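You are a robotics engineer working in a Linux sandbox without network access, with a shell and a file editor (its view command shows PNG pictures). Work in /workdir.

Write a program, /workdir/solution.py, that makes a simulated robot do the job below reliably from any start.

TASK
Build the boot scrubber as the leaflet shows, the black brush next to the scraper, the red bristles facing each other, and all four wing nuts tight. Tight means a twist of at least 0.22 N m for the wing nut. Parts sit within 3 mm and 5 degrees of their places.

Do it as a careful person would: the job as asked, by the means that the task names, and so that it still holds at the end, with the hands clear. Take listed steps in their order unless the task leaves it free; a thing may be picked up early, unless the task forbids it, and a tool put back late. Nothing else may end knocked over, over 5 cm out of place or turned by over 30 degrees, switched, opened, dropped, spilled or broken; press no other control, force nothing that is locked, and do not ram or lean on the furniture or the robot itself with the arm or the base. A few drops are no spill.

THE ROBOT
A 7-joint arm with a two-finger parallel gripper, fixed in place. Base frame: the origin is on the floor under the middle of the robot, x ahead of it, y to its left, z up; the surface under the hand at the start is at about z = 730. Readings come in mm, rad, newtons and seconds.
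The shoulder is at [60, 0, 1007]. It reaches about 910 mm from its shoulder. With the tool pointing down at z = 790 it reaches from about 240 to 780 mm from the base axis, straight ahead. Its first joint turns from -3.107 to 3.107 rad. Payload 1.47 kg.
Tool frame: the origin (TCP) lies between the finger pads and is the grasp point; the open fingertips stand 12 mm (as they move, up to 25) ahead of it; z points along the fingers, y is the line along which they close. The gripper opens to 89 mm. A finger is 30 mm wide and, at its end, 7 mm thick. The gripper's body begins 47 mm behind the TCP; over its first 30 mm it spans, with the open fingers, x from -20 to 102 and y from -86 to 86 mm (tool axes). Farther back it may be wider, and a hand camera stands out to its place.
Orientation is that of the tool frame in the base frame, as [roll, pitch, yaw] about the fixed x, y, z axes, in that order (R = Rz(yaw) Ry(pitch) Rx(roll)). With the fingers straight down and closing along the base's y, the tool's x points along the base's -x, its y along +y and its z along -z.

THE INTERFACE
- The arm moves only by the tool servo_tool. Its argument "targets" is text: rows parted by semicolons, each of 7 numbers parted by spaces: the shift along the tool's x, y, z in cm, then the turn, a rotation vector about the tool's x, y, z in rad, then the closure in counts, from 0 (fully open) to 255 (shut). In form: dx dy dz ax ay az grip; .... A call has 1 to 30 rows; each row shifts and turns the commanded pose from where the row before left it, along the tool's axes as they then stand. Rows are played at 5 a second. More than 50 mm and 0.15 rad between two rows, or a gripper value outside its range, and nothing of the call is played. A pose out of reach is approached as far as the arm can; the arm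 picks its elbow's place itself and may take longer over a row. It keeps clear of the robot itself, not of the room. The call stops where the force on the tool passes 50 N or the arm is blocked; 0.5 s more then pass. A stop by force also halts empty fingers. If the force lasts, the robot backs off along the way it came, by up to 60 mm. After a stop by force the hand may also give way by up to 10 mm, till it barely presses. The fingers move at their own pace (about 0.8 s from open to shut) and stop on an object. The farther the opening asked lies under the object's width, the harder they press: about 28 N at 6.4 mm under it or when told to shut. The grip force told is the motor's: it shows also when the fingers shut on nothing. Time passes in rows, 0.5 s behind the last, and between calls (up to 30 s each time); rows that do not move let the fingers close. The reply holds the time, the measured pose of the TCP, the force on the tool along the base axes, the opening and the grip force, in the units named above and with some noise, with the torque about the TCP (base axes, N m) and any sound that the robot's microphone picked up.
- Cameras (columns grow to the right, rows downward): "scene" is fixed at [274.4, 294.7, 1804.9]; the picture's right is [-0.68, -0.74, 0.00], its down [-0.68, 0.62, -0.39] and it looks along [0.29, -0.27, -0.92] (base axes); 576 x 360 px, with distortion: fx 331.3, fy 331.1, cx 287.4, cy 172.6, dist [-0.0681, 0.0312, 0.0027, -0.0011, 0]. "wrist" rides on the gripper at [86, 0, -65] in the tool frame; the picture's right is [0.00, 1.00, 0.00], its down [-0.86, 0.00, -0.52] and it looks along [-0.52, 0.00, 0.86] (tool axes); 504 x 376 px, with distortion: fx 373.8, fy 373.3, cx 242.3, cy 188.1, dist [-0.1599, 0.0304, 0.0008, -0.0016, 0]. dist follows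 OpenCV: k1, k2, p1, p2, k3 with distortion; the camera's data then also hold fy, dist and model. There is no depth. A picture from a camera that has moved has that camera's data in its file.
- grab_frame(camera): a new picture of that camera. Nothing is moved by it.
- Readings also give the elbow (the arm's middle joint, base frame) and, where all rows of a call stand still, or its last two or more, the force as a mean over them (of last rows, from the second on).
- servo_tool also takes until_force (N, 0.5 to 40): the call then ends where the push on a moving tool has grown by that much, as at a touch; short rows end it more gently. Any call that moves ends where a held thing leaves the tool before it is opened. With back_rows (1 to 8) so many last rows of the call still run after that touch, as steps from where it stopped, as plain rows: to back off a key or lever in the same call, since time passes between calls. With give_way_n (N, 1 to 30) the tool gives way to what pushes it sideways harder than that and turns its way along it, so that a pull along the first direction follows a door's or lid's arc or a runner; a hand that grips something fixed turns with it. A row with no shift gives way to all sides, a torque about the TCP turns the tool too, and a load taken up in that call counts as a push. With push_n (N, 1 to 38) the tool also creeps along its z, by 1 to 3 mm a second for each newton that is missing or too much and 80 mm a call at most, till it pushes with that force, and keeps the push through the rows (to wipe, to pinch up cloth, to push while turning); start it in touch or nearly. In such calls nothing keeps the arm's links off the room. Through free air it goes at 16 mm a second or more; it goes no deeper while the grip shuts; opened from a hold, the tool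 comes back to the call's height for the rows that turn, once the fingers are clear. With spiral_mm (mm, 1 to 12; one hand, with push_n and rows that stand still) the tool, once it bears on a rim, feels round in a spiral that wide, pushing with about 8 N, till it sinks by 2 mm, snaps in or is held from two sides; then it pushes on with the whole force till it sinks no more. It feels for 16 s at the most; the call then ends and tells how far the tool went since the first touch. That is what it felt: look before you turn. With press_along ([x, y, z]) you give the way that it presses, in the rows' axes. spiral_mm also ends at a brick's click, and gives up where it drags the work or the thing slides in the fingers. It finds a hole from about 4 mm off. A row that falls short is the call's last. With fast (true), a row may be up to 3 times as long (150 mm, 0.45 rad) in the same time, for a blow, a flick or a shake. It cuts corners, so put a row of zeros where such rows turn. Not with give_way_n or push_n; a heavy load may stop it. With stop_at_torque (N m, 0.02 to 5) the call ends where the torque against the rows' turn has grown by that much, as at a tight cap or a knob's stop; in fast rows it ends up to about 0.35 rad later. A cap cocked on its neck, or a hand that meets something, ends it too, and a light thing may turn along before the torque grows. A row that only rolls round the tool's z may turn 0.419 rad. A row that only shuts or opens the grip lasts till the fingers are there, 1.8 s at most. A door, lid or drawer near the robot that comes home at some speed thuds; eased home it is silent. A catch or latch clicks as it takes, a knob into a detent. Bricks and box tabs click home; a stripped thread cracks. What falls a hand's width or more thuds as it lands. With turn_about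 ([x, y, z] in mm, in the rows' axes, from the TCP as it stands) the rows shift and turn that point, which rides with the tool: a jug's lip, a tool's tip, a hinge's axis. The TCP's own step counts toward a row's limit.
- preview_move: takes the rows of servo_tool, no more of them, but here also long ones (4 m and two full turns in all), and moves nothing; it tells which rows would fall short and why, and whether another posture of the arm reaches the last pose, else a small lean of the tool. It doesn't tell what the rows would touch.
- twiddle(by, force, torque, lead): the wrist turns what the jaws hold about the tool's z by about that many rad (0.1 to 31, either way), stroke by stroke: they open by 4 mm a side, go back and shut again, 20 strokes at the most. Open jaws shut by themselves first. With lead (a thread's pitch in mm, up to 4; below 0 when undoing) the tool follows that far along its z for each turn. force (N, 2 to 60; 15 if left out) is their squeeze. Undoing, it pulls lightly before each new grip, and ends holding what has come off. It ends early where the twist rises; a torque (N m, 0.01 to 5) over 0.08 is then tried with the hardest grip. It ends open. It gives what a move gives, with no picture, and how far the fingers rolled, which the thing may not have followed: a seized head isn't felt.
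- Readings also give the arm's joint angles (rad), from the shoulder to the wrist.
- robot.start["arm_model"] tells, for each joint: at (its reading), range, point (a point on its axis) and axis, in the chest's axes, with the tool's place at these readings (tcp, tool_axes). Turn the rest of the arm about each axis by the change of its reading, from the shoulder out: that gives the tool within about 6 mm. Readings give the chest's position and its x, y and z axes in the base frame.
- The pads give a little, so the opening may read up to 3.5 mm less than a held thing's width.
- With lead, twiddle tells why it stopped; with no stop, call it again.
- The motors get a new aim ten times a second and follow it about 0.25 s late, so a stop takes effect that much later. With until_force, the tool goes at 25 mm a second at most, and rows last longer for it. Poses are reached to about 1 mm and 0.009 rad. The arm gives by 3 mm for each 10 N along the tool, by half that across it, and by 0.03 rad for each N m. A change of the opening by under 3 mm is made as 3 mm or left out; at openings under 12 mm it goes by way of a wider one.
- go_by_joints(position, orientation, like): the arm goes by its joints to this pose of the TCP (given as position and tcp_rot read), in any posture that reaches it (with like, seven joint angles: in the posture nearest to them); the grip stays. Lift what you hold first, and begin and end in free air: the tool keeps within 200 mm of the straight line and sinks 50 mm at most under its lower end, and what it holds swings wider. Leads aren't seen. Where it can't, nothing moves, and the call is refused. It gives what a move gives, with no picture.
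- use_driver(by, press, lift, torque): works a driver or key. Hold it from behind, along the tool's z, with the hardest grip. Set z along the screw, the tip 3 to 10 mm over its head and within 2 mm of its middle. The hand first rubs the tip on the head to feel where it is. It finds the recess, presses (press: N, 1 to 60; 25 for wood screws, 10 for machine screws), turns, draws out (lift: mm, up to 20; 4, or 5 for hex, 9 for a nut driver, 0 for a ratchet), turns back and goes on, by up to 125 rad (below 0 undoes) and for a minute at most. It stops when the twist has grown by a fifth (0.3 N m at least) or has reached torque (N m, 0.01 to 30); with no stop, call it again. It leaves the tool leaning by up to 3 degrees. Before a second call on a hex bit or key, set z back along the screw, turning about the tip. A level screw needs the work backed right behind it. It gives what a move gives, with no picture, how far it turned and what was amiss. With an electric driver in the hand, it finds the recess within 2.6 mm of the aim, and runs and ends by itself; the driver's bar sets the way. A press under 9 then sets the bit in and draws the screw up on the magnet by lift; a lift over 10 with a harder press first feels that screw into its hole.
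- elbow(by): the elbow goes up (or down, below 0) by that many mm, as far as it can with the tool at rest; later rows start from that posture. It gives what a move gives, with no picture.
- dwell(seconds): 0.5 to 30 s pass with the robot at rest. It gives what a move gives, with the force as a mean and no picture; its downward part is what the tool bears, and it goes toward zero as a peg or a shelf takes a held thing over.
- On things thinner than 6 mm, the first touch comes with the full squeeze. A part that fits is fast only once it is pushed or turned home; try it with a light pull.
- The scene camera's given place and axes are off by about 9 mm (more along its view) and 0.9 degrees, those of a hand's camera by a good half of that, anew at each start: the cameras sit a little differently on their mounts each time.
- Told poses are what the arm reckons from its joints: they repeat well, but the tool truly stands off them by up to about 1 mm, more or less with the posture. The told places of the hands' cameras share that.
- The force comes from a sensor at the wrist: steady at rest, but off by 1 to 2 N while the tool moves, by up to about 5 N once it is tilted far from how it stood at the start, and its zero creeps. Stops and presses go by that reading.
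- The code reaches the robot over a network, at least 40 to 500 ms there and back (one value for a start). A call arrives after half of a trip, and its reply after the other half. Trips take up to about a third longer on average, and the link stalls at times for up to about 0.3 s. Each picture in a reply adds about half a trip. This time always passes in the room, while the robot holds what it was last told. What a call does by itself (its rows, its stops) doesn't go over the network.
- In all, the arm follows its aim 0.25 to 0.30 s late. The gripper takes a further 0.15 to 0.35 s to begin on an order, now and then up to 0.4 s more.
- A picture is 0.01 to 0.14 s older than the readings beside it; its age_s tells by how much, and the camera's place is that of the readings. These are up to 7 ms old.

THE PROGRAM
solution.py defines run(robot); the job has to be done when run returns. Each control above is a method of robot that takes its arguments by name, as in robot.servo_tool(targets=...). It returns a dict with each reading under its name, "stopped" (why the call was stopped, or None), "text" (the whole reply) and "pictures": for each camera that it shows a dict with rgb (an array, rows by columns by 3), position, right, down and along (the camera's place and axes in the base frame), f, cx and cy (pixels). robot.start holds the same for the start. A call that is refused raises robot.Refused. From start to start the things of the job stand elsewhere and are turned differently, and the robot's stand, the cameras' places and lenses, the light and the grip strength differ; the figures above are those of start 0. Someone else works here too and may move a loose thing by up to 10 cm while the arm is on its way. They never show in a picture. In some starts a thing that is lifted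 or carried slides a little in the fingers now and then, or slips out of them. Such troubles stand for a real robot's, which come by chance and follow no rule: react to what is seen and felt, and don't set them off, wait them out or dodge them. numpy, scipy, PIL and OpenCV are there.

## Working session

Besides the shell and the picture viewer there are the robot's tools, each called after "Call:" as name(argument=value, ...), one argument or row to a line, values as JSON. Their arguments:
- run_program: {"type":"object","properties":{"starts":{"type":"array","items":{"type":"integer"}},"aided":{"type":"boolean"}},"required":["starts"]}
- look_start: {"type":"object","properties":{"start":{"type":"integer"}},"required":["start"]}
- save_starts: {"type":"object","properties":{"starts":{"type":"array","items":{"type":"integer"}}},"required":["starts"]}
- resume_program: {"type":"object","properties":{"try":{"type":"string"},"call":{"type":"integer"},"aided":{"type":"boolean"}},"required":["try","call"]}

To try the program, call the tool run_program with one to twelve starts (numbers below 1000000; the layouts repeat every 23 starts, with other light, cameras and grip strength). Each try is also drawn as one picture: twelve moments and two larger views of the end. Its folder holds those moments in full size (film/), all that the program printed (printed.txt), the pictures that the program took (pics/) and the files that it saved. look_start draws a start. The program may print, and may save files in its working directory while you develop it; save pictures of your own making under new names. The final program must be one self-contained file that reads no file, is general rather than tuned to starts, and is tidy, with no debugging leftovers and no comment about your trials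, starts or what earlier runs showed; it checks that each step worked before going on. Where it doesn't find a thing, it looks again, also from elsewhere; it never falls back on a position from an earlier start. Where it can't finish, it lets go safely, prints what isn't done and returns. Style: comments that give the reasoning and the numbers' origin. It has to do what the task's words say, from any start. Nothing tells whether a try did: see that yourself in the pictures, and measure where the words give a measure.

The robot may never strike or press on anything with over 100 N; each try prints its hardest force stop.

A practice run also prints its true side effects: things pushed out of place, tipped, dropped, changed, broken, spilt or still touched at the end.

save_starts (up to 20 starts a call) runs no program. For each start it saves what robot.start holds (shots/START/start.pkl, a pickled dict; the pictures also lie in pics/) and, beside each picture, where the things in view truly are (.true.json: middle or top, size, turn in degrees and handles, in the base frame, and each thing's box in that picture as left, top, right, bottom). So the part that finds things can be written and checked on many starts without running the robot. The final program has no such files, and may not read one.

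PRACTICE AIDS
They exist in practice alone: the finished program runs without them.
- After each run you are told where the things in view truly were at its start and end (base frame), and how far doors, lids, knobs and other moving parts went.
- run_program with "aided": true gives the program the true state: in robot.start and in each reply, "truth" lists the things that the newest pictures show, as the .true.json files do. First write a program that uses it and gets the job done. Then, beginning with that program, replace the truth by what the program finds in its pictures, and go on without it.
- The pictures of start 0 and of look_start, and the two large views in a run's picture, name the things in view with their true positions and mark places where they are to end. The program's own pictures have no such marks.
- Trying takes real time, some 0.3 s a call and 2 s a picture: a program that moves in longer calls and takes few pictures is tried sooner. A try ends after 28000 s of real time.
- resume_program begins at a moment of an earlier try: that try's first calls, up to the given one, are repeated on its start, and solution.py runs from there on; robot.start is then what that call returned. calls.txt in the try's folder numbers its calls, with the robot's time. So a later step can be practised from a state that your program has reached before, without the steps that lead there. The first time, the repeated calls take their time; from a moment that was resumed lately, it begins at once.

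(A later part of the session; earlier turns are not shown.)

```bash
cd /workdir/dev; cat p1_geom.py; cat p5_arm.py
```

```text
"""Builds the boot scrubber in the leaflet's order, by the hand camera and by feel.

The green base is found first. Its outline and the fingers' also tell where the camera truly sits on the gripper,
and every seat is known from the base. Each loose part is found by its colour, and its pose is measured by
fitting a model's outline to the edges in the pictures; that is done again just before it is gripped, since it
may have been moved, and once more in the hand, since it may have slid. A part that lies badly is first put down
elsewhere, stood up or shoved. Parts are lowered by feel, and then pressed home or looked at. The nuts are run down
between the fingers, and tightened against the wrist's torque reading. A step that goes wrong raises Trouble: the
hand is then freed, and the step is begun anew from what the camera shows.

Lengths are in mm, forces in N and twists in N m; angles are in degrees, save for joints and rotation vectors.
"""
import itertools
from collections import namedtuple

import cv2
import numpy as np
from scipy.optimize import least_squares  #DEV
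from scipy.optimize import linprog
from scipy.spatial import ConvexHull
from scipy.spatial.transform import Rotation

# ----------------------------------------------------------------------------------------
# Poses (4 x 4, millimetres) and convex solids
# ----------------------------------------------------------------------------------------
X, Y, Z = np.eye(3)


def unit(v):
    return v / np.maximum(np.linalg.norm(v, axis=-1, keepdims=True), 1e-12)


def pose(position=(0, 0, 0), rotation=np.eye(3)):
    T = np.eye(4)
    T[:3, :3], T[:3, 3] = rotation, position
    return T


def shift(x=0.0, y=0.0, z=0.0):
    return pose((x, y, z))


def placed(T, position):
    return pose(position, T[:3, :3])


def rotation_of(vector):
    return cv2.Rodrigues(np.array(vector, float))[0]


def vector_of(rotation):
    return Rotation.from_matrix(rotation).as_rotvec()


def turn(axis, degrees):
    return pose(rotation=rotation_of(axis * np.radians(degrees)))


def inverse(T):
    return pose(-T[:3, :3].T @ T[:3, 3], T[:3, :3].T)


def carry(T, points):
    return np.asarray(points, float) @ T[:3, :3].T + T[:3, 3]


def nudged(T, step):
    """T moved by step = (shift, rotation vector), both in its own axes."""
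    return T @ pose(step[:3], rotation_of(step[3:]))


def step_between(A, B):
    D = inverse(A) @ B
    return np.r_[D[:3, 3], vector_of(D[:3, :3])]


def swing(a, b):
    """The shortest rotation vector that turns direction a into direction b."""
    axis = np.cross(a, b)
    return unit(axis) * np.arctan2(np.linalg.norm(axis), a @ b)


def degrees_between(a, b):
    return np.degrees(np.arccos(np.clip(unit(a) @ unit(b), -1, 1)))


def heading(T):
    return np.degrees(np.arctan2(T[1, 0], T[0, 0]))


class Solid:
    """A convex body, with points strung along its edges for outlines and clearances."""

    def __init__(self, corners, spacing=2.0):
        hull = ConvexHull(np.array(corners, float))
        self.corners, self.middle, self.spacing = hull.points, hull.points.mean(0), spacing
        self.radius = np.linalg.norm(self.corners - self.middle, axis=1).max()
        self.planes = np.unique(hull.equations.round(6), axis=0)
        samples = []
        for face, (triangle, neighbours) in enumerate(zip(hull.simplices, hull.neighbors)):
            for k, other in enumerate(neighbours):
                if other > face and hull.equations[face, :3] @ hull.equations[other, :3] < 0.9999:
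                    a, b = np.delete(triangle, k)
                    count = max(1, round(np.linalg.norm(hull.points[a] - hull.points[b]) / spacing))
                    samples += [(a, b, face, other, (i + 0.5) / count) for i in range(count)]
        samples = np.array(samples)
        a, b, left, right = samples[:, :4].astype(int).T
        self.ends = a, b, samples[:, 4:]  #DEV
        self.points = hull.points[a] + samples[:, 4:] * (hull.points[b] - hull.points[a])
        self.tangents = unit(hull.points[b] - hull.points[a])
        self.faces = hull.equations[left], hull.equations[right]

    def on_outline(self, eye):
        left, right = (face[:, :3] @ eye + face[:, 3] > 0 for face in self.faces)
        return left != right

    def entry(self, eye, points):
        """Where the rays from the eye enter the body (1 = at the point; inf = they miss)."""
        slope = (points - eye) @ self.planes[:, :3].T
        t = -(self.planes[:, :3] @ eye + self.planes[:, 3]) / np.where(abs(slope) < 1e-9, 1e-9, slope)
        near, far = np.where(slope < 0, t, 0).max(1), np.where(slope >= 0, t, np.inf).min(1)
        return np.where(near < far, near, np.inf)

    def gap(self, points):
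        """A lower bound of each point's distance from the body; negative inside."""
        return (points @ self.planes[:, :3].T + self.planes[:, 3]).max(1)


def box(xs, ys, zs, spacing=2.0):
    return Solid(list(itertools.product(xs, ys, zs)), spacing)


def ring(radius, z, x=0.0, y=0.0, sides=24):
    angles = np.arange(sides) * 2 * np.pi / sides
    return [(x + radius * np.cos(a), y + radius * np.sin(a), z) for a in angles]


def cylinder(radius, zs, x=0.0, y=0.0, sides=24, spacing=2.0):
    return Solid([p for z in zs for p in ring(radius, z, x, y, sides)], spacing)


def plate(outline_xz, thickness, spacing=2.0):
    return Solid([(x, s * thickness / 2, z) for x, z in outline_xz for s in (-1, 1)], spacing)


# ----------------------------------------------------------------------------------------
# The arm
# ----------------------------------------------------------------------------------------
STRETCH = 639.0    # shoulder to wrist; the elbow is straight, and locks, at about 645
MOST_FOLDED = 2.75    # rad at the elbow with the fingers pointing outward; beyond it the wrist nears the arm's own foot
FULLY_OPEN = 89.0
STILL = np.zeros(6)


class Trouble(Exception):
    """A step did not work, and has to be begun anew."""


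class GiveUp(Exception):
    """The job cannot be finished."""


def pointing(yaw, tilt=0.0):
    """Fingers down with the camera towards `yaw`, then tilted so that the camera rises."""
    return turn(Z, yaw) @ turn(Y, -tilt) @ turn(X, 180)


def rolling(angle):
    """Steps that roll the hand about its axis; a row may roll by 0.419 rad."""
    count = int(abs(angle) / 0.41) + 1
    return [np.r_[0, 0, 0, 0, 0, angle / count]] * count


class Kinematics:
    """The arm's own model, to tell beforehand which poses it can take, and in which posture."""

    def __init__(self, start):
        model, chest = start["arm_model"], pose(start["chest position"], np.array(start["chest axes"]).T)
        self.home, self.limits = np.array(model["at"]), np.array(model["range"])
        self.points, self.axes = carry(chest, model["point"]), unit(np.array(model["axis"]) @ chest[:3, :3].T)
        self.tool = chest @ pose(model["tcp"], rotation_of(vector_of(np.array(model["tool_axes"]).T)))
        self.shoulder = self.points[1]
        wrist = carry(inverse(self.tool), self.points[5])
        self.hand_length, self.wrist_offset = -wrist[2], np.hypot(*wrist[:2])

    def forward(self, joints):
        """The tool's pose, and a point on each joint's axis with its direction."""
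        T, points, axes = np.eye(4), [], []
        for point, axis, angle in zip(self.points, self.axes, joints - self.home):
            points.append(T[:3, :3] @ point + T[:3, 3])
            axes.append(T[:3, :3] @ axis)
            R = rotation_of(axis * angle)
            T = T @ pose(point - R @ point, R)
        return T @ self.tool, np.array(points), np.array(axes)

    def stretch(self, T):
        """An estimate of the distance from shoulder to wrist, which lies beside the tool's axis."""
        flange = carry(inverse(T), self.shoulder) + self.hand_length * Z
        return np.hypot(np.hypot(*flange[:2]) - self.wrist_offset, flange[2])

    def drawn_in(self, T):
        """The pose moved level towards the robot, as far as the reach needs."""
        inward = pose(2 * unit((self.shoulder - T[:3, 3]) * (1, 1, 0)))
        while self.stretch(T) > STRETCH - 9 and T[0, 3] > 300:
            T = inward @ T
        return T

    def solve(self, T, near=None, spare=0.0):
        """Joint angles for a pose with the elbow up, or None if it is not in reach with so many mm to spare."""
        if self.stretch(T) > STRETCH - spare + 5:
            return None
        wrist = carry(T, -self.hand_length * Z) - self.shoulder
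        azimuth = np.arctan2(wrist[1], wrist[0])
        roll = azimuth - np.arctan2(T[0, 1], -T[1, 1])
        joints = np.array([azimuth, 0.4, 0, 1.5, 0, 1, roll] if near is None else near, float)
        for _ in range(40):
            reached, points, axes = self.forward(joints)
            error = np.r_[(T[:3, 3] - reached[:3, 3]) / 300, vector_of(T[:3, :3] @ reached[:3, :3].T)]
            J = np.vstack([np.cross(axes, reached[:3, 3] - points).T / 300, axes.T, 0.03 * np.eye(7)[2]])
            step = np.linalg.solve(J.T @ J + 1e-4 * np.eye(7), J.T @ np.r_[error, -0.03 * joints[2]])
            if np.linalg.norm(step) < 2e-3:
                break
            joints += step * min(1, 0.4 / abs(step).max())
        if near is None:
            joints[6] = (joints[6] + np.pi) % (2 * np.pi) - np.pi
        margin = 0.08 + spare / 60
        inside = (joints > self.limits[:, 0] + margin).all() and (joints < self.limits[:, 1] - margin).all()
        stretched = np.linalg.norm(points[5] - self.shoulder) > STRETCH - spare or joints[3] < 0.5
        cramped = joints[3] > MOST_FOLDED - spare / 60 and T[:3, 2] @ unit(wrist * (1, 1, 0)) > 0.1
        return joints if inside and not stretched and not cramped and np.linalg.norm(error) < 2e-3 else None


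class Arm:
    """The robot's controls, in terms of the tool poses that go with the hand camera's pictures."""

    def __init__(self, robot):
        self.robot, self.kinematics = robot, Kinematics(robot.start)
        self.mount, self.balance = STATED_MOUNT, np.ones(3)
        # The readings stand off those poses by a millimetre or two, which every picture measures.
        self.offsets, self.closure = [np.zeros(3)], 0
        self.take(robot.start)
        # The commanded pose, and whether it had to be guessed from the reading since the last move by the joints.
        self.aim, self.adrift = self.reading, False

    def take(self, reply):
        self.reading = pose(reply["position"], Rotation.from_euler("xyz", reply["tcp_rot"]).as_matrix())
        self.joints, self.opening = np.array(reply["joint angles"]), reply["grip_width"]
        self.force, self.torque = np.array(reply["wrist_force"]), np.array(reply["wrist_torque"])
        self.stopped = reply["stopped"]
        self.clock, self.squeeze = reply["clock"], reply["gripper_force"]  #DEV

    @property
    def offset(self):
        return pose(np.mean(self.offsets[-6:], 0))

    @property
    def tool(self):
        return self.offset @ self.reading

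    @property
    def target(self):
        """The commanded pose; unlike the reading it is free of the joints' play."""
        return self.offset @ self.aim

    def picture(self):
        view = View(self.robot.grab_frame(camera="wrist")["pictures"]["wrist"], self.opening, self.mount, self.balance)
        self.offsets.append(view.tool[:3, 3] - self.reading[:3, 3])
        keep(view)  #DEV
        return view

    def rows(self, steps, **options):
        """Play steps: shifts and turns (mm and rad, in the tool's axes), or openings. True if they ran to their end."""
        for first in range(0, len(steps), 30):
            path, rows = [self.aim], []
            for step in steps[first:first + 30]:
                if np.isscalar(step):
                    self.set_opening(step)
                    step = STILL
                path += [nudged(path[-1], step * share) for share in (0.25, 0.5, 0.75, 1)]
                rows.append(" ".join(f"{value:.5f}" for value in (*step[:3] / 10, *step[3:])) + f" {self.closure}")
            self.take(self.robot.servo_tool(targets="; ".join(rows), **options))
            if self.stopped:    # the commanded pose is then as far along the rows as the tool got
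                self.aim = min(path, key=lambda T: np.linalg.norm(step_between(T, self.reading) * (1, 1, 1, 50, 50, 50)))
            else:
                self.aim = path[-1]
            if np.linalg.norm((self.aim - self.reading)[:3, 3]) > 2.5 and "push_n" not in options: log('     astray', (self.reading - self.aim)[:3, 3], self.force, len(rows), options, bool(self.stopped))  #DEV
            if self.adrift or "push_n" in options or np.linalg.norm((self.aim - self.reading)[:3, 3]) > 18:
                self.aim, self.adrift = self.reading, True
            if self.stopped:
                return False
        return True

    def steps_to(self, goal, pace, eased=True):
        """A straight way from the commanded pose, at most `pace` mm and 0.14 rad a row."""
        start = self.target
        way, twist = goal[:3, 3] - start[:3, 3], step_between(start, goal)[3:]
        count = int(max(np.linalg.norm(way) / pace, np.linalg.norm(twist) / 0.14) * (1.6 if eased else 1)) + 1
        shares = np.linspace(0, 1, count + 1)
        if eased:
            shares = (1 - np.cos(np.pi * shares)) / 2
        path = [pose(start[:3, 3] + way * s, start[:3, :3] @ rotation_of(twist * s)) for s in shares]
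        return [step_between(a, b) for a, b in zip(path, path[1:])]

    def move(self, goal, pace=45, **options):
        """Go straight to a pose where nothing should be in the way."""
        if not self.rows(self.steps_to(goal, pace, eased=not options), **options):
            raise Trouble(f"a move was stopped ({self.stopped})")

    def feel(self, goal, force, pace=1.0):
        """Go straight towards a pose; True if a touch ended the move."""
        return not self.rows(self.steps_to(goal, pace, eased=False), until_force=force)

    def swing_to(self, goal, joints):
        """Go to a pose by the joints; False if the robot finds no way there."""
        asked = inverse(self.offset) @ goal
        try:
            self.take(self.robot.go_by_joints(position=asked[:3, 3].tolist(), like=joints.tolist(),
                                              orientation=Rotation.from_matrix(asked[:3, :3]).as_euler("xyz").tolist()))
        except self.robot.Refused:
            log('   swing refused', goal[:3, 3], attitude(goal), self.joints.round(2).tolist(), joints.round(2).tolist())  #DEV
            return False
        self.aim, self.adrift = self.reading if self.stopped else asked, bool(self.stopped)
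        if self.stopped:
            raise Trouble(f"a move was stopped ({self.stopped})")
        return True

    def set_opening(self, millimetres):
        """The fingers take up this opening during the next move."""
        self.closure = int(np.clip(round(255 * (1 - millimetres / FULLY_OPEN)), 0, 255))

    def grip(self, millimetres):
        self.rows([millimetres])
```

```bash
cd /workdir/dev; cat p4_scene.py
```

```text
# ----------------------------------------------------------------------------------------
# Finding things
# ----------------------------------------------------------------------------------------
CELL = 2.0    # mm a cell, in the maps that are searched from above
# How freely a fit may move a part (mm x 3, degrees x 3): one that rests on a known level, and one that may not.
FLAT, LOOSE = np.array([10, 10, 0.3, 0.2, 0.2, 10]), np.array([10, 10, 6, 12, 12, 15])
GRIPPED = np.array([0.6, 0.15, 0.25, 0.15, 0.3, 0.15])    # in the tool's axes: the pads leave little free
ROUGH_PLATE_HEIGHT = 748.0    # the table is at about 730, the board is 11 thick and the plate stands 7 high
# A true fit's contrast is mostly 0.7 to 1, a false one's under 0.6; what was found once is believed more readily.
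CONVINCING, STILL_THERE = 0.68, 0.5
FARTHEST = 970.0    # mm from the robot's axis; what lies beyond cannot be touched even at its near end
COMPASS = np.array([X, -X, Y, -Y])


def colour_balance(view):
    """Channel gains that give the board, the largest warm surface in view, its usual colour."""
    colours = view.raw[::4, ::4].reshape(-1, 3) + 1
    colours = colours[colours.mean(1) > 0.6 * np.median(colours)]
    warmth = colours[:, 0] / colours[:, 1]
    warm = colours[warmth > np.mean(np.percentile(warmth, (10, 80)))]
    return np.array([150, 122, 89]) / np.median(warm, 0)


def uncovered(view, bodies, margin=5):
    """A mask of the pixels that none of the bodies covers."""
    mask = np.ones(view.raw.shape[:2], np.uint8)
    for solid, T in bodies:
        points = carry(T, np.vstack([solid.corners, solid.points[::4]]))
        points = points[(points - view.eye) @ view.camera[:3, 2] > 15]
        if len(points):
            cv2.fillConvexPoly(mask, cv2.convexHull(view.project(points).clip(-3000, 3000).astype(np.int32)), 0)
    return cv2.erode(mask, np.ones((2 * margin + 1,) * 2)).astype(np.float32)


def evidence(view, material, mask, points):
    """The material's score at points in space, and whether they can be seen at all."""
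    pixels = view.project(points)
    ahead = (points - view.eye) @ view.camera[:3, 2] > 20
    return view.sample(view.score[material], pixels), view.sample(mask, pixels) * view.within(pixels) * ahead


def mean_over(window, image):
    return cv2.filter2D(image, -1, window / window.sum(), borderType=cv2.BORDER_CONSTANT)


def patches(view, material, mask, size, frame, bounds, cell=CELL, least=0.3):
    """Strength and pose (best first) of the rectangles of a material that show in the plane z = 0 of `frame`."""
    xs, ys = (np.arange(low, high, cell) for low, high in bounds)
    if min(len(xs), len(ys)) < 10:
        return []
    grid = np.stack(np.meshgrid(xs, ys, [0.0]), -1)[:, :, 0]
    score, seen = (np.float32(a) for a in evidence(view, material, mask, carry(frame, grid)))
    if (score * seen).sum() * cell ** 2 < 0.3 * size[0] * size[1]:
        return []
    if material == "brass":
        score = cv2.morphologyEx(score, cv2.MORPH_CLOSE, np.ones((5, 5)))    # fills a nut's bore
    if size[1] < 10:
        score = cv2.dilate(score, np.ones((3, 3)))    # an edge is hardly wider than a cell
    half = int((np.hypot(*size) / 2 + 8) / cell) + 1
    u, v = np.meshgrid(*[np.arange(-half, half + 1) * cell] * 2)
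    best, best_yaw = np.full(score.shape, -1.0), np.zeros(score.shape)
    for yaw in np.arange(0, 180, 30 if size[0] < 50 else 5 if size[1] > 10 else 3):
        c, s = np.cos(np.radians(yaw)), np.sin(np.radians(yaw))
        out = np.maximum(abs(u * c + v * s) - size[0] / 2, abs(v * c - u * s) - size[1] / 2)
        inside, around = np.float32(out <= 0), np.float32((out > 4) & (out < 8 + cell))
        response = mean_over(inside, (score + np.minimum(score, 1) - 1) * seen) - mean_over(around, score * seen)
        best_yaw[response > best] = yaw
        best = np.maximum(best, response)
    found = []
    while best.max() > least and len(found) < 8:
        peak = np.unravel_index(best.argmax(), best.shape)
        place = pose(grid[peak]) @ turn(Z, best_yaw[peak])
        found.append((best[peak], frame @ place))
        local = abs(carry(inverse(place), grid))
        best[(local[..., 0] < 0.8 * size[0]) & (local[..., 1] < max(size[1], 14))] = -1
    return found


class Scene:
    """What is known of the base and the parts."""

    def __init__(self, base):
        self.base, self.board = base, placed(turn(Z, heading(base)), base[:3, 3])
        self.parts, self.last_seen = [], {}

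    def ground(self, points):
        """The height of the table, the board, the plate or a built-in sole brush under each point."""
        board = self.board @ shift(np.mean(BOARD_X)), (np.ptp(BOARD_X) / 2, BOARD_Y[1]), BOARD_TOP
        height = TABLE_TOP
        for T, half_size, top in [board, (self.base, (115, 118), 0)] + [(part.T, (60, 20), BRISTLE_TOP) for part in self.soles()]:
            height = np.where((abs(carry(inverse(T), points)[..., :2]) < half_size).all(-1), top, height)
        return self.board[2, 3] + height

    def soles(self):
        return [part for part in self.parts if part.built_in and part.kind in (BROWN, BLACK)]

    def loose(self, kind):
        return [part for part in self.parts if part.kind.proper is kind and not part.built_in]

    def slack_nuts(self):
        return [part for part in self.parts if part.kind is NUT and part.built_in and not part.tight]

    def missing(self, kind):
        return kind.count - sum(part.kind.proper is kind.proper for part in self.parts)

    def standing(self, but=None):
        return ([(solid, self.base) for solid in BASE_POSTS] + [(solid, self.board) for solid in BOARD_POSTS]
                + [body for part in self.parts if part is not but for body in part.bodies])

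    def blockers(self, kind, T, views, but=None):
        """For each view, what may hide a part of this kind near pose T."""
        return [in_the_way(view, carry(T, kind.middle), kind.radius + 15,
                           self.standing(but) + finger_bodies(view.tool, view.opening)) for view in views]

    def mask(self, view, colour, but=None):
        """The pixels in which to look for a colour: not those of known parts, save for sole brushes that it may lie on."""
        open_to_view = [but] + [part for part in self.soles() if part.kind.colour != colour]
        others = [body for part in self.parts if part not in open_to_view for body in part.bodies]
        return uncovered(view, others + finger_bodies(view.tool, view.opening))

    def silhouette_guesses(self, kind, spot, views, but):
        """The poses of a small part whose shadows best cover its colour near `spot`, in all views."""
        cell, side, slack = 1.5, 30, 9
        steps = (np.arange(side + 2 * slack) - slack - side // 2 + 0.5) * cell
        turned = np.array([rest[:3, :3] for rest in kind.rests])
        total, sights = 0, []
        for view in views:
            sight = unit(spot - view.eye)
            across = unit(np.cross(sight, X))
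            axes = np.array([across, np.cross(sight, across)])
            plane = spot + steps[:, None, None] * axes[0] + steps[None, :, None] * axes[1]
            score, seen = evidence(view, kind.colour, self.mask(view, kind.colour, but), plane)
            low, high = np.percentile(score * seen, (30, 97))
            votes = np.clip(2 * (score - low) / max(high - low, 0.7) - 1, -1, 1) * seen
            windows = np.lib.stride_tricks.sliding_window_view(np.float32(votes), (side, side))
            index = ((axes @ turned) @ kind.filling.T / cell + side // 2).astype(int).clip(0, side - 1)
            shadows = np.zeros((len(turned), side * side), np.float32)
            np.put_along_axis(shadows, index[:, 0] * side + index[:, 1], 1, 1)
            gain = shadows @ windows.reshape(-1, side * side).T
            total = total + gain.max(1)
            if seen.mean() > 0.4:
                sights.append((axes, (np.array(np.divmod(gain.argmax(1), 2 * slack + 1)).T - slack) * cell))
        guesses = []
        for k in {0, *np.argsort(-total)[:8 if kind is NUT else 3]}:    # upright is always worth a try
            # It lies on each line of sight, and (with a fifth of the weight) touches the ground.
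            height = self.ground(spot) - ((kind.corners - kind.middle) @ turned[k][2]).min() - spot[2]
            offset = np.linalg.lstsq(np.vstack([axes for axes, _ in sights] + [0.2 * Z]),
                                     np.concatenate([found[k] for _, found in sights] + [[0.2 * height]]), rcond=None)[0]
            guesses.append(pose(spot + offset, turned[k]) @ pose(-kind.middle))
        return guesses

    def settled(self, kind, T, lever):
        """The pose in which a long part lies lowest across a step, with its weight acting `lever` off its middle."""
        (x0, y0, _), (x1, y1, _) = kind.solids[0].corners[[0, -1]]
        underside = np.array([(x, y, 0) for x in np.linspace(x0, x1, 25) for y in np.linspace(y0, y1, 40)])
        for _ in range(4):
            points, middle = carry(T, underside), carry(T, kind.solids[0].middle)
            rise, dx, dy = linprog([1, *lever[:2]], -np.c_[np.ones(len(points)), (points - middle)[:, :2]],
                                   points[:, 2] - self.ground(points), bounds=[(None, None), (-0.3, 0.3), (-0.3, 0.3)]).x
            T = pose(middle + rise * Z, rotation_of((dy, -dx, 0))) @ pose(-middle) @ T
        return T

    def resting_poses(self, kind, T):
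        """The ways in which a part seen near pose T can truly rest: level, or leaning on the board's edge."""
        axis = T[:3, 2]
        if kind is NUT and axis[2] < 0.96:
            return []
        level = unit(axis * (1, 1, 0)) if kind is TUBE and abs(axis[2]) < 0.7 else Z * np.sign(axis[2])
        T = pose(carry(T, kind.middle), rotation_of(swing(axis, level)) @ T[:3, :3]) @ pose(-kind.middle)
        corners, middle = carry(T, kind.corners), carry(T, kind.middle)
        supports = {STRIP: [SUPPORT_TOP], FLAT_SCRAPER: [BRISTLE_TOP]}.get(kind, [])
        floors = {*self.ground(middle + 6 * COMPASS), *(self.board[2, 3] + z for z in supports)}
        poses = [shift(z=floor - corners[:, 2].min()) @ T for floor in floors]
        if not kind.small and kind is not SCRAPER and np.ptp(self.ground(corners)) > 0:
            for leaning in [self.settled(kind, poses[0], 5 * way) for way in COMPASS]:
                if all(np.abs(leaning - other)[2, :3].max() > 0.03 for other in poses):
                    poses.append(leaning)
        return poses

    def clearance(self, kind, T):
        """How far a pose floats over the ground; below 0 if it is sunk into it."""
        corners = carry(T, kind.corners)
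        return (corners[:, 2] - np.min([self.ground(corners + 2 * way) for way in COMPASS], 0)).min()

    def grounded(self, kind, T, eye):
        """One view hardly tells distance: the pose slid along the line of sight till it touches the ground."""
        sight = unit(carry(T, kind.middle) - eye)
        for _ in range(3):
            T = pose(-sight * self.clearance(kind, T) / sight[2]) @ T
        return T

    def best_fit(self, kind, guesses, views, but=None):
        """The pose that explains the views best, and its contrast. A true resting pose counts as the likelier."""
        blockers = self.blockers(kind, guesses[0], views, but)

        def rated(T, spread, reaches):
            T = fit(kind.features, T, views, blockers, spread, pose(carry(T, kind.features[0].solids[0].middle)), reaches)
            value, length = contrast(kind.features, T, views, blockers)
            return value * min(1, length / kind.ample), T

        def best(ratings):
            return sorted(ratings, key=lambda rating: -rating[0])

        if kind.small:
            rough = best(rated(T, LOOSE if kind is NUT else FLAT, (4, 2)) for T in guesses)
            free = best(rated(T, LOOSE, (2, 1, 0.6)) for _, T in rough[:3 if kind is NUT else 1])[0]
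            landed = self.grounded(kind, free[1], views[0].eye)
            resting = best(rated(T, FLAT, (3, 1.5, 0.6)) for T in self.resting_poses(kind, landed) or [landed])[0]
            enough = free[0] - 0.04 if self.clearance(kind, free[1]) > -1.5 else 0
        else:
            # Stray bristles can draw a wide search off a guess that was good, so a narrow one is made as well.
            resting = best(rated(T, FLAT, reaches) for T in guesses for reaches in ((10, 5, 2), (2, 1)))[0]
            for _ in range(3):    # where it leans, its place and its lean depend on each other
                poses = self.resting_poses(kind, resting[1])
                resting = best(rated(T, FLAT, reaches) for T in poses for reaches in ((6, 3, 1.5, 0.6), (1.5, 0.6)))[0]
                if len(poses) == 1:
                    break
            free = rated(resting[1], LOOSE, (10, 6, 4, 2, 1))
            enough = min(free[0] - 0.12, 0.6)
        value, T = resting if resting[0] >= enough else free
        return T, value

    def over_base(self, T, view):
        """What may hide the plate's outline if the base is at pose T."""
        built = [(solid, T @ inverse(self.base) @ part.T) for part in self.parts if part.built_in for solid in part.kind.solids]
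        return built + view.load + finger_bodies(view.tool, view.opening)

    def base_has_moved(self, view):
        value, length = contrast([PLATE_OUTLINE], self.base, [view], [self.over_base(self.base, view)])
        return length > 50 and value < 0.3    # 5 mm off its place it scores under 0.1

    def follow_base(self, views):
        """The base stands loose on the board. If it has been shifted, what is built in has gone with it."""
        def rated(T):
            blockers = [self.over_base(T, view) for view in views]
            T = fit([PLATE_OUTLINE], T, views, blockers, FLAT * (2, 2, 0.1, 0.1, 0.1, 1), T, (20, 10, 5, 2, 1, 0.6))
            return contrast([PLATE_OUTLINE], T, views, blockers)[0], T

        others = [placed(T, (*T[:2, 3], self.base[2, 3])) for T in plates_in(views[0], heading(self.base))[:2]]
        value, T = max(map(rated, [self.base] + others), key=lambda rating: rating[0])
        self.base_rating = value, step_between(self.base, T)  #DEV
        if value > STILL_THERE and np.linalg.norm(carry(T, PLATE.corners) - carry(self.base, PLATE.corners), axis=1).max() > 1:
            for part in self.parts:
                part.T = T @ inverse(self.base) @ part.T if part.built_in else part.T
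            self.base = T

    def follow_nut(self, nut, views):
        """Measure how high on its stud a nut is, and how it is turned. False if it is not there."""
        blockers = self.blockers(NUT, nut.T, views, nut)
        guesses = [pose((*nut.T[:2, 3], self.base[2, 3] + z)) @ turn(Z, yaw)
                   for z in np.linspace(NUT_SEAT, THREAD_START, 4) for yaw in range(0, 180, 15)]
        guesses.sort(key=lambda T: -contrast(NUT.features, T, views, blockers)[0])
        on_stud = np.array([0.3, 0.3, 3, 0.2, 0.2, 15])
        fits = [fit(NUT.features, T, views, blockers, on_stud, T, (3, 1.5, 0.6)) for T in guesses[:4]]
        value, T = max(((contrast(NUT.features[:1], T, views, blockers)[0], T) for T in fits), key=lambda rating: rating[0])
        nut.T = placed(turn(Z, heading(T)), (*nut.T[:2, 3], max(T[2, 3], self.base[2, 3] + NUT_SEAT)))
        nut.value = value  #DEV
        return value > STILL_THERE

    def confirm(self, part, views):
        """Measure a known part anew; False if it is no longer there."""
        kind = part.kind
        guesses = self.silhouette_guesses(kind, part.middle, views, part) if kind.small else []
        T, value = self.best_fit(kind, guesses + [part.T], views, part)
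        ways_up = [other for other in KINDS if other.proper is kind.proper]
        may_have_fallen = kind.proper in self.last_seen or kind is not kind.proper or part.tries > 1
        if len(ways_up) > 1 and may_have_fallen:
            spot = carry(T @ inverse(kind.rests[0]), (0, 0, 0))
            foot = placed(turn(Z, heading(T)), (*spot[:2], self.ground(spot)))
            fits = [(other, *self.best_fit(other, [foot @ rest for rest in other.rests], views, part)) for other in ways_up]
            log('     ways up', round(value, 2), [round(f[2], 2) for f in fits])  #DEV
            kind, T, value = max([(kind, T, value)] + fits, key=lambda fit: fit[2] + 0.05 * (fit[0] is kind.proper))
        # It may have been moved between the pictures, so the last one must not speak against it.
        newest, length = contrast(kind.features, T, views[-1:], self.blockers(kind, T, views[-1:], part))
        part.value = np.round([value, newest], 2).tolist()  #DEV
        if value < STILL_THERE or newest < 0.25 and length > 0.6 * kind.ample:
            return False
        part.kind, part.T = kind, T
        return True

    def showing(self, point, views, but=None):
        """The (at most three) nearest of the views that show a point."""
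        clear = [view for view in views if view.within(view.project(point), 12) and not hidden(
            view, point[None], in_the_way(view, point, 0, self.standing(but) + finger_bodies(view.tool, view.opening)), 0.95)]
        return sorted(clear, key=lambda view: np.linalg.norm(view.eye - point))[:3]

    def forget_what_has_gone(self, views):
        for part in [part for part in self.parts if not part.built_in]:
            kind, seen_in = part.kind, self.showing(part.middle, views, part)
            value, length = contrast(kind.features, part.T, seen_in, self.blockers(kind, part.T, seen_in, part))
            if length > 0.85 * kind.ample and value < STILL_THERE and not self.confirm(part, seen_in):
                self.forget(part)

    def forget(self, part):
        self.parts.remove(part)
        self.last_seen[part.kind.proper] = part.middle

    def seeds(self, kind, view):
        """Where the view has patches of the kind's colour, with their strengths."""
        length, width, height = kind.patch
        frame = self.board @ shift(z=BOARD_TOP + height - (5 if kind.small else 0))
        seen = carry(inverse(frame), view.at_height(view.size * np.array([(0, 0), (1, 0), (0, 1), (1, 1)]), frame[2, 3]))
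        bounds = np.clip([seen.min(0)[:2], seen.max(0)[:2]], (-380, 40 - HALF_BENCH), (260, HALF_BENCH - 40)).T
        found = patches(view, kind.colour, self.mask(view, kind.colour), (length, width), frame, bounds)
        for _, seed in found:
            seed[:3, 3] = view.at_height(view.project(seed[:3, 3]), self.ground(seed[:3, 3]) + height)[0]
        return [(strength, seed, view) for strength, seed in found]

    def search(self, views, least=CONVINCING):
        """Add the parts that the views show and that are not known yet."""
        for kind in filter(self.missing, KINDS):
            for _, seed, view in sorted((s for view in views for s in self.seeds(kind, view)), key=lambda s: -s[0])[:24]:
                spot = seed[:3, 3]
                if not self.missing(kind) or self.occupied(spot) or np.hypot(*spot[:2]) > FARTHEST:
                    continue
                seen_in = self.showing(spot, views) or [view]
                guesses = (self.silhouette_guesses(kind, spot, seen_in, None) if kind.small else
                           [seed @ shift(z=-kind.patch[2]) @ rest for rest in kind.rests])
                T, value = self.best_fit(kind, guesses, seen_in)
                if value > least and not self.occupied(carry(T, kind.middle)):
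                    self.parts.append(Part(kind, T))
                    self.parts[-1].value = value  #DEV

    def occupied(self, point):
        bodies = [(*body, 0 if part in self.soles() else 5) for part in self.parts for body in part.bodies]
        return any(solid.gap(carry(inverse(T), [point]))[0] < margin for solid, T, margin in bodies + [(LEAFLET, self.board, 5)])


def plates_in(view, yaw=0):
    """Where the green plate may be, best first. It is nearly square, so of its four turns the nearest to `yaw` is given."""
    frame = shift(z=ROUGH_PLATE_HEIGHT)
    seen = view.at_height(view.size * np.array([(0, 0), (1, 0), (0, 1), (1, 1)]), ROUGH_PLATE_HEIGHT)[:, :2]
    found = patches(view, "green", uncovered(view, finger_bodies(view.tool, view.opening)), (234, 234), frame,
                    np.array([seen.min(0), seen.max(0)]).T, cell=4.0, least=0.4)
    return [placed(turn(Z, yaw + (heading(T) - yaw + 45) % 90 - 45), T[:3, 3]) for _, T in found]


def calibrate(views, base):
    """The camera's place on the gripper and the base's pose, from the outlines of the fingers and the plate."""
    spread = np.r_[5, 5, 5, np.radians([1, 1, 1]), 15, 15, 8, np.radians([0.1, 0.1, 5])]
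    step = np.zeros(12)

    def base_for(x):
        for view in views:
            view.mount = nudged(STATED_MOUNT, x[:6])
        return nudged(base, x[6:])

    for reach in (12, 8, 4, 2, 1, 0.6, 0.6):
        T = base_for(step)
        plates = [Edges(view, PLATE_OUTLINE, T, finger_bodies(view.tool, view.opening), 1.5 * reach) for view in views]
        fingers = [(Edges(view, FINGER_FRONTS[side], frame, finger_bodies(view.tool, view.opening)[1 - side::2], reach), frame)
                   for view in views for side, frame in enumerate(finger_frames(view.tool, view.opening))]

        def misfit(x):
            moved = base_for(x)
            return np.concatenate([0.6 * e.misfit(moved) for e in plates] + [e.misfit(frame) for e, frame in fingers])

        step = robust_steps(misfit, step, spread)
    base = base_for(step)
    return views[0].mount, base


def pose_in_hand(kind, held, view):
    """A held part's pose in the tool frame, measured anew; None if it is not as expected, and no slide explains that."""
    fingers, pads = [finger_bodies(view.tool, view.opening)], shift(z=fingertip(view.opening) - 5)
    down = view.tool[:3, :3].T @ -Z * (1, 0, 1)
    expected = contrast(kind.features_in_hand[:1], view.tool @ held, [view], fingers)[1]
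    view.rating = expected,  #DEV
    if expected < 12:    # too little of it shows to tell anything
        return held

    def rated(slide, pitch):
        guess = view.tool @ pose(slide * down) @ pads @ turn(Y, pitch) @ inverse(pads) @ held
        spread = GRIPPED * (2.5 if kind in (SIDE, STRIP) else 1, 1, 3 if slide else 1, 1, 10 if pitch else 1, 1)
        T = fit(kind.features_in_hand, guess, [view], fingers, spread, view.tool @ pads, (3, 2, 1, 0.6))
        value, length = contrast(kind.features_in_hand[:1], T, [view], fingers)
        return value * min(1, length / (0.7 * expected)) - 0.06 * bool(slide) - 0.005 * slide, inverse(view.tool) @ T

    # Its weight may draw it down the pads, and may pivot it on them; the simplest explanation that fits is taken.
    for pitches, least in (((0,), STILL_THERE), ((-6, 6, -15, 15), CONVINCING)):
        value, T = max((rated(slide, pitch) for slide in (0, 2.5, 5, 7.5, 10) for pitch in pitches), key=lambda rating: rating[0])
        view.rating += value,  #DEV
        if value > least:
            return T
    return None
```

```bash
cd /workdir/dev; sed -n 1,340p p7_job.py
```

```text
# ----------------------------------------------------------------------------------------
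# The job
# ----------------------------------------------------------------------------------------
PITCH = 1.25    # M8
TIGHT = 0.36    # N m: well over the 0.22 asked for, whatever the sensor's noise of about 0.02
# A nut is turned like a key: the fingers stand 13 mm apart round its wings, clear of the 8 mm stud, so the
# wings have 0.35 rad of play each way. Opened to 47 mm the fingers pass round the wings' 39.
KEY_SLOT, KEY_PLAY, KEY_FREE = 13.0, 0.35, 47.0
# The fingertips' height over a nut's foot: for turning it, and for pinching its wings above the stud's end.
KEY_HEIGHT, PINCH_HEIGHT = 12.5, STUD_TOP - NUT_SEAT + 1.6
# The leaflet's steps: the kind of part, and its seats in the base's frame.
STEPS = [
    (BROWN, [shift(x) @ turn(Z, 90) for x in POCKETS_X[:0:-1]]),
    (BLACK, [shift(POCKETS_X[0]) @ turn(Z, 90)]),
    (SCRAPER, [shift(SLOT_X) @ turn(Z, 90)]),
    (TUBE, [shift(x, y) for x, y in STUDS]),
    (SIDE, [shift(12, y, BRUSH_SEAT) @ turn(Z, 180 if y > 0 else 0) for y in STUDS_Y]),
    (STRIP, [shift(12, y, STRIP_SEAT) for y in STUDS_Y]),
    (NUT, [shift(x, y, THREAD_START) for x, y in STUDS]),
]
# The height of each long part in its middle, where it is pressed home.
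TOPS = {BROWN: BRISTLE_TOP, BLACK: BRISTLE_TOP, SCRAPER: 44.0, SIDE: 34.0, STRIP: 3.0}
# A hole takes its stud from about 1 mm off, and the arm is true to about as much; so these aims are tried in turn.
AIMS = [(0, 0), (-1.2, 0), (1.2, 0), (0, -1.2), (0, 1.2), (-1.2, -1.2), (1.2, 1.2), (-1.2, 1.2), (1.2, -1.2), (-2.4, 0), (2.4, 0)]
HAND_CORNERS = np.vstack([solid.corners for solid in GRIPPER_BODY] + [box((-15, 15), (-52, 52), (0, 24)).corners])


class Hand:
    """Moving about over the kit, and looking at it."""

    def __init__(self, robot):
        self.arm = Arm(robot)
        self.kinematics = self.arm.kinematics
        # Over the tallest thing, a nut on its stud (101 mm), with 12 mm to spare.
        self.safe_height = ROUGH_PLATE_HEIGHT + 113
        self.bench_middle = 0.0
        # What is in the fingers, its pose in the tool frame, its width there, and the pose it was taken from.
        self.part = self.held = self.width = self.origin = None

    def lowest(self, tool):
        points = HAND_CORNERS if self.part is None else np.vstack([HAND_CORNERS, carry(self.held, self.part.kind.corners)])
        return carry(tool, points)[:, 2].min()

    def raised(self, tool, height):
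        """The pose from which all of the hand and its load is above `height`, drawn in as far as the reach needs."""
        return self.kinematics.drawn_in(shift(z=max(0, height - self.lowest(tool))) @ tool)

    def rise(self, height=None):
        goal = self.raised(self.arm.target, height or self.safe_height)
        if goal[2, 3] > self.arm.target[2, 3] + 1:
            self.arm.move(goal)

    def is_clear(self, joints):
        """Whether hand and wrist are above everything on the bench, and not beyond its free stretch."""
        tool, points, _ = self.kinematics.forward(joints)
        aside = abs(np.r_[carry(tool, HAND_CORNERS)[:, 1], points[5:, 1]] - self.bench_middle).max()
        return min(self.lowest(tool), points[5:, 2].min() - WRIST_RADIUS) > self.safe_height - 6 and aside < HALF_BENCH + 15

    def get_ready(self):
        """From any posture, bring the elbow up and the hand well over everything."""
        ready = shift(480, 0, self.safe_height + 140) @ pointing(0)
        self.rise(self.safe_height + 80)
        self.arm.swing_to(ready, self.kinematics.solve(ready))

    def cross_to(self, goal):
        """Up, and over everything to above the goal."""
        posture = self.kinematics.solve(goal)
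        if posture is None:
            raise Trouble("the place is out of reach")
        if not self.swing_over(goal, posture):
            self.get_ready()
            if not self.swing_over(goal, posture):
                raise Trouble("no clear way was found")

    def swing_over(self, goal, posture):
        """Take the lowest way that is clear all along; False if there is none."""
        arm, solve = self.arm, self.kinematics.solve
        for extra in (0, 20, 45, 80, 130):
            start, end = (self.raised(T, self.safe_height + extra) for T in (arm.target, goal))
            first, last = solve(start, arm.joints), solve(end, posture)
            first = arm.joints if first is None else first
            if last is None or not all(map(self.is_clear, np.linspace(first, last, 16))):
                continue
            self.rise(self.safe_height + extra)
            if abs(last - first).max() < 0.3 and not arm.adrift:
                arm.move(end)
                return True
            # A long swing that is refused may still be made in parts.
            if arm.swing_to(end, last) or all(arm.swing_to(self.kinematics.forward(joints)[0], joints)
                                              for joints in np.linspace(first, last, 4)[1:]):
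                return True
            arm.adrift = False
        return False

    def picture(self):
        view = self.arm.picture()
        if self.part is not None:
            view.load = [(solid, view.tool @ self.held) for solid in self.part.kind.solids]
        return view

    def bearing(self, point):
        return np.degrees(np.arctan2(point[1], point[0] - self.kinematics.shoulder[0]))

    def look_at(self, point, distance, turned=0, tilts=(25, 31, 15, 40, 5)):
        """A picture with the point in its middle; `turned` is the camera's bearing, from pointing away from the robot."""
        for more, aside, tilt in itertools.product((0, 30, 60), (turned, turned / 2, 0, 35, -35), tilts):
            tool = pointing(self.bearing(point) + aside, tilt)
            tool = placed(tool, point - carry(tool @ self.arm.mount, (distance + more) * Z))
            joints = self.kinematics.solve(tool) if self.lowest(tool) > self.safe_height - 4 else None
            if joints is not None and self.is_clear(joints):
                self.cross_to(tool)
                return self.picture()
        return None

    def look_round(self, point, distance, bearings, opening=FULLY_OPEN, **options):
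        self.arm.set_opening(opening if self.part is None else 0)
        views = [view for view in (self.look_at(point, distance, turned, **options) for turned in bearings) if view]
        if not views:
            raise Trouble("the camera cannot be brought there")
        return views


class Job(Hand):
    """The leaflet's steps, each with its checks and its ways of starting over."""

    def __init__(self, robot):
        super().__init__(robot)
        LOG['arm'] = self.arm  #DEV
        self.scene, self.base_in_doubt = None, False
        self.intended, self.failed = [], []    # the tool's pose in the grasp that is under way, and in those that went wrong

    # -- Finding the base and the parts --

    def find_base(self):
        arm = self.arm
        self.get_ready()
        for x, y in ((640, 0), (640, 220), (640, -220), (480, 0), (480, 250), (480, -250)):
            views = self.look_round(np.array([x, y, ROUGH_PLATE_HEIGHT]), 370, (0,), tilts=(31, 20, 40))
            arm.balance = colour_balance(views[0])
            views[0].set_balance(arm.balance)
            for base in plates_in(views[0])[:2]:
                # From several sides and with several openings, so that camera and base can be told apart.
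                for turned, opening in ((100, 40), (-100, FULLY_OPEN), (-30, 15)):
                    views += self.look_round(base[:3, 3], 290, (turned,), opening, tilts=(10, 20, 31))
                fingers = [finger_bodies(view.tool, view.opening) for view in views]
                _, base = calibrate(views, base)
                # The studs stand off the plate's middle, and so tell which way round it is.
                turns = [placed(turn(Z, heading(base) + yaw), base[:3, 3]) for yaw in (0, 90, 180, 270)]
                arm.mount, base = calibrate(views, max(turns, key=lambda T: contrast([STUD_ENDS], T, views, fingers)[0]))
                value, _ = contrast([PLATE_OUTLINE], base, views, fingers)
                log('base', base[:3, 3], heading(base), value, 'mount', six(step_between(STATED_MOUNT, arm.mount)))  #DEV
                if value > 0.65:
                    self.scene, self.safe_height, self.bench_middle = Scene(base), base[2, 3] + 113, base[1, 3]
                    pickle.dump((arm.mount, arm.balance, base), open('calibration.pkl', 'wb'))  #DEV
                    return views
        raise Trouble("the base was not found")

    def check_base(self):
        """After a bump, see where the base is. True if it has moved."""
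        before = self.scene.base
        if self.base_in_doubt:
            self.scene.follow_base(self.look_round(self.scene.base[:3, 3], 330, (0, 80, -80)))
            log('   base checked', self.scene.base_rating[0], six(self.scene.base_rating[1]))  #DEV
            self.base_in_doubt = False
        return self.scene.base is not before

    def take_in(self, views, least=CONVINCING):
        self.scene.forget_what_has_gone(views)
        known = list(self.scene.parts)  #DEV
        self.scene.search(views, least)
        for p in self.scene.parts:  #DEV
            if p not in known: log('   found', desc(p), p.value, true_of(p, views[-1]))  #DEV
        note(views[-1], self.scene.parts)  #DEV

    def look_over(self, x, y, distance=340, turned=0):
        """A picture of a place given in the board's frame."""
        self.arm.set_opening(FULLY_OPEN)
        return self.look_at(carry(self.scene.board, (x, y, BOARD_TOP)), distance, turned, tilts=(31, 40, 20, 10, 0))

    def survey(self, earlier):
        views = [self.look_over(x, y) for x, y in ((50, 280), (-170, 280), (-170, -280), (50, -280))]
        self.take_in(earlier + [view for view in views if view])

    def search_for(self, kind):
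        """Look round where it was last seen, then all over the table, and again from other sides."""
        grid = [(x, y) for y in (-280, 0, 280, 430, -430) for x in (50, -150, -300)]
        last = self.scene.last_seen.get(kind)
        if last is not None:
            last = carry(inverse(self.scene.board), last)[:2]
            grid = [last] + sorted(grid, key=lambda spot: np.linalg.norm(spot - last))
        earlier = []
        for turned, least in ((0, CONVINCING), (70, 0.6), (-70, STILL_THERE)):
            for x, y in grid:
                view = self.look_over(x, y, 300, turned)
                if view:
                    earlier = earlier[-1:] + [view]
                    self.take_in(earlier, least)
                if self.scene.loose(kind):
                    return
        raise GiveUp(f"no loose {kind.name} was found")

    # -- Taking a part --

    def close_in(self, part, seats):
        """Bring the open fingers over a part, look at it from there, and return the plan that still holds."""
        arm, scene, views = self.arm, self.scene, []
        if part.kind.small or part.tries > 1:
            views = self.look_round(part.middle, 245, ((0,), (60, -60), (-100, 0), (100, 0))[(part.tries - 1) % 4])
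        elif part.kind in (BROWN, BLACK):    # from straight above only one ragged end shows, so first look broadside
            views = self.look_round(part.middle, 245, ((heading(part.T) - self.bearing(part.middle)) % 180 - 90,))
        for _ in range(5):
            if views:
                if not scene.confirm(part, views[-2:]):
                    log('   not confirmed', views[-1].n, desc(part), part.value, true_of(part, views[-1])); note(views[-1], [part])  #DEV
                    scene.forget(part)
                    self.take_in(views[-1:])
                    raise Trouble("it is not where it was")
                log('   seen', views[-1].n, desc(part), part.value, true_of(part, views[-1]))  #DEV
                self.take_in(views[-1:])
            plan = Planner(scene, self.kinematics, part, arm.target, self.failed).plan(seats)
            if plan is None:
                raise Trouble("the hand cannot get at it")
            if isinstance(plan, Shove):
                if len(views) > 1:
                    return plan
                views += self.look_round(part.middle, 245, (60,))
                continue
            grasp = plan.grasp
            self.intended = [grasp.tool]
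            above = self.raised(grasp.tool, carry(part.T, part.kind.corners)[:, 2].max() + 15)
            arm.set_opening(grasp.opening)
            off = step_between(arm.target, above)
            if views and np.linalg.norm(off[:3]) < 15 and np.linalg.norm(off[3:]) < 0.4:
                if np.linalg.norm(off * (1, 1, 0, 30, 30, 30)) > 3:
                    arm.move(above)
                log('   plan', 'final' if plan.final else 'stage', attitude(grasp.tool), 'w', grasp.width, grasp.opening, 'cost', grasp.cost, 'grounded' * grasp.grounded, 'rough' * grasp.rough, '->', plan.goal[:3, 3], attitude(plan.goal @ inverse(part.T) @ grasp.tool))  #DEV
                return plan
            self.cross_to(above)
            arm.move(above)
            views.append(self.picture())
        raise Trouble("its pose would not settle")

    def descend(self, tool, opening):
        arm = self.arm
        if abs(arm.opening - opening) > 3:
            arm.grip(opening)
        if arm.feel(tool, 6, 5) and arm.tool[2, 3] > tool[2, 3] + 3:
            raise Trouble("the fingers met something")

    def push(self, part, shove):
        arm = self.arm
        log('   shove', attitude(shove.tool), shove.tool[:3, 3], shove.way)  #DEV
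        arm.set_opening(0)
        self.cross_to(shove.tool)
        arm.move(self.raised(shove.tool, carry(part.T, part.kind.corners)[:, 2].max() + 15))
        self.descend(shove.tool, 0)
        arm.feel(pose(shove.way) @ shove.tool, 7, 2.5)
        log('     pushed', (arm.tool - shove.tool)[:3, 3], arm.force, arm.stopped)  #DEV
        part.T = shove.result
        arm.move(pose(-8 * unit(shove.way)) @ arm.target)
        self.rise()

    def close_on(self, width, tolerance):
        self.arm.grip(0)
        if self.arm.opening < 1.5 or abs(self.arm.opening - width) > tolerance:
            raise Trouble(f"the fingers closed to {self.arm.opening:.1f} mm")

    def take(self, part, grasp):
        arm = self.arm
        self.descend(shift(z=5 if grasp.grounded else 0) @ grasp.tool, grasp.opening)
        if grasp.grounded:
            arm.feel(shift(z=-5) @ grasp.tool, 3)
        self.close_on(grasp.width, 20 if grasp.rough else 2 if grasp.width < 5 else 3.5)
        log('   grip', arm.opening, 'off', six(step_between(grasp.tool, arm.tool))[:3], 'f', arm.force)  #DEV
        # Closing centres the part between the pads; in the other two directions it stays where it was.
        held = as_held(part, grasp.tool)
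        held[:3, 3] -= step_between(grasp.tool, arm.tool)[:3] * (1, 0, 1)
        self.part, self.held, self.width, self.origin = part, held, arm.opening, part.T
        if grasp.rough:    # it may settle in the fingers with a jerk as it leaves the ground, so that is done slowly
            arm.feel(self.raised(shift(z=20) @ arm.target, 0), 15, 3)

    def has_turned(self):
        """Whether the held part has gone into the fingers another way, so that they have closed further."""
        return self.arm.opening < self.width - min(4, self.width / 2)

    def measure_in_hand(self, view):
        """Follow a slide of the held part; False if the picture leaves its pose in doubt."""
        if self.arm.opening < 1.5:
            raise Trouble("it has slipped out")
        held = None if self.has_turned() else pose_in_hand(self.part.kind, self.held, view)
        log_hand(self, view, held)  #DEV
        if held is not None:
            self.held = held
        return held is not None

    def let_go(self):
        self.part.T = self.arm.tool @ self.held
        self.arm.grip(self.arm.opening + RELEASE)
        self.part = None

    # -- Putting it down, or building it in --

    def put_down(self, goal):
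        arm, part = self.arm, self.part
        self.cross_to(goal @ inverse(self.held))
        leeway = 22 if self.measure_in_hand(self.picture()) else 22 + part.kind.radius / 2    # it may hang lower than it did
        tool = goal @ inverse(self.held)
        arm.move(self.raised(shift(z=leeway) @ tool, 0))
        if not arm.feel(shift(z=4) @ tool, 4, 4):
            arm.feel(shift(z=-8) @ tool, 3)
        log('   put down dz', arm.tool[2, 3] - tool[2, 3], arm.stopped is not None)  #DEV
        self.let_go()
        if part.kind in FALLEN_BRUSHES:    # it leans on the lower finger, and topples as that is drawn out
            arm.move(arm.target @ shift(z=-40), 8)
            self.scene.forget(part)
        self.rise()
        if part.kind.small and lean_of(part) < 45:
            part.T = (self.scene.resting_poses(part.kind, stood_up(part)) + [part.T])[0]

    def scoop_up(self, part):
        """Take the scraper by its faces from where it overhangs the brushes."""
        arm = self.arm
        self.scene.confirm(part, self.look_round(part.middle, 245, (0,)))
        log('   lies', desc(part), part.value)  #DEV
        way = part.kind is FLAT_SCRAPER and Planner(self.scene, self.kinematics, part, arm.target).scoop(part.T)
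        if not way:
            raise Trouble("the hand cannot get under it")
        (behind, under, last), leaning = way
        arm.set_opening(SCOOP_OPENING)
        self.cross_to(behind)
        arm.move(self.raised(behind, part.T[2, 3] + 15))
        for tool in (behind, under):
            self.descend(tool, SCOOP_OPENING)
        arm.feel(last, 6, 3)
        self.close_on(4, 2)
        log('   scooped', arm.opening, 'f', arm.force)  #DEV
        part.kind, part.T = SCRAPER, leaning
        held = shift(z=6) @ inverse(last) @ leaning    # it slides down the finger by about so much as that lifts it
        self.part, self.held, self.width, self.origin = part, held, arm.opening, leaning
```

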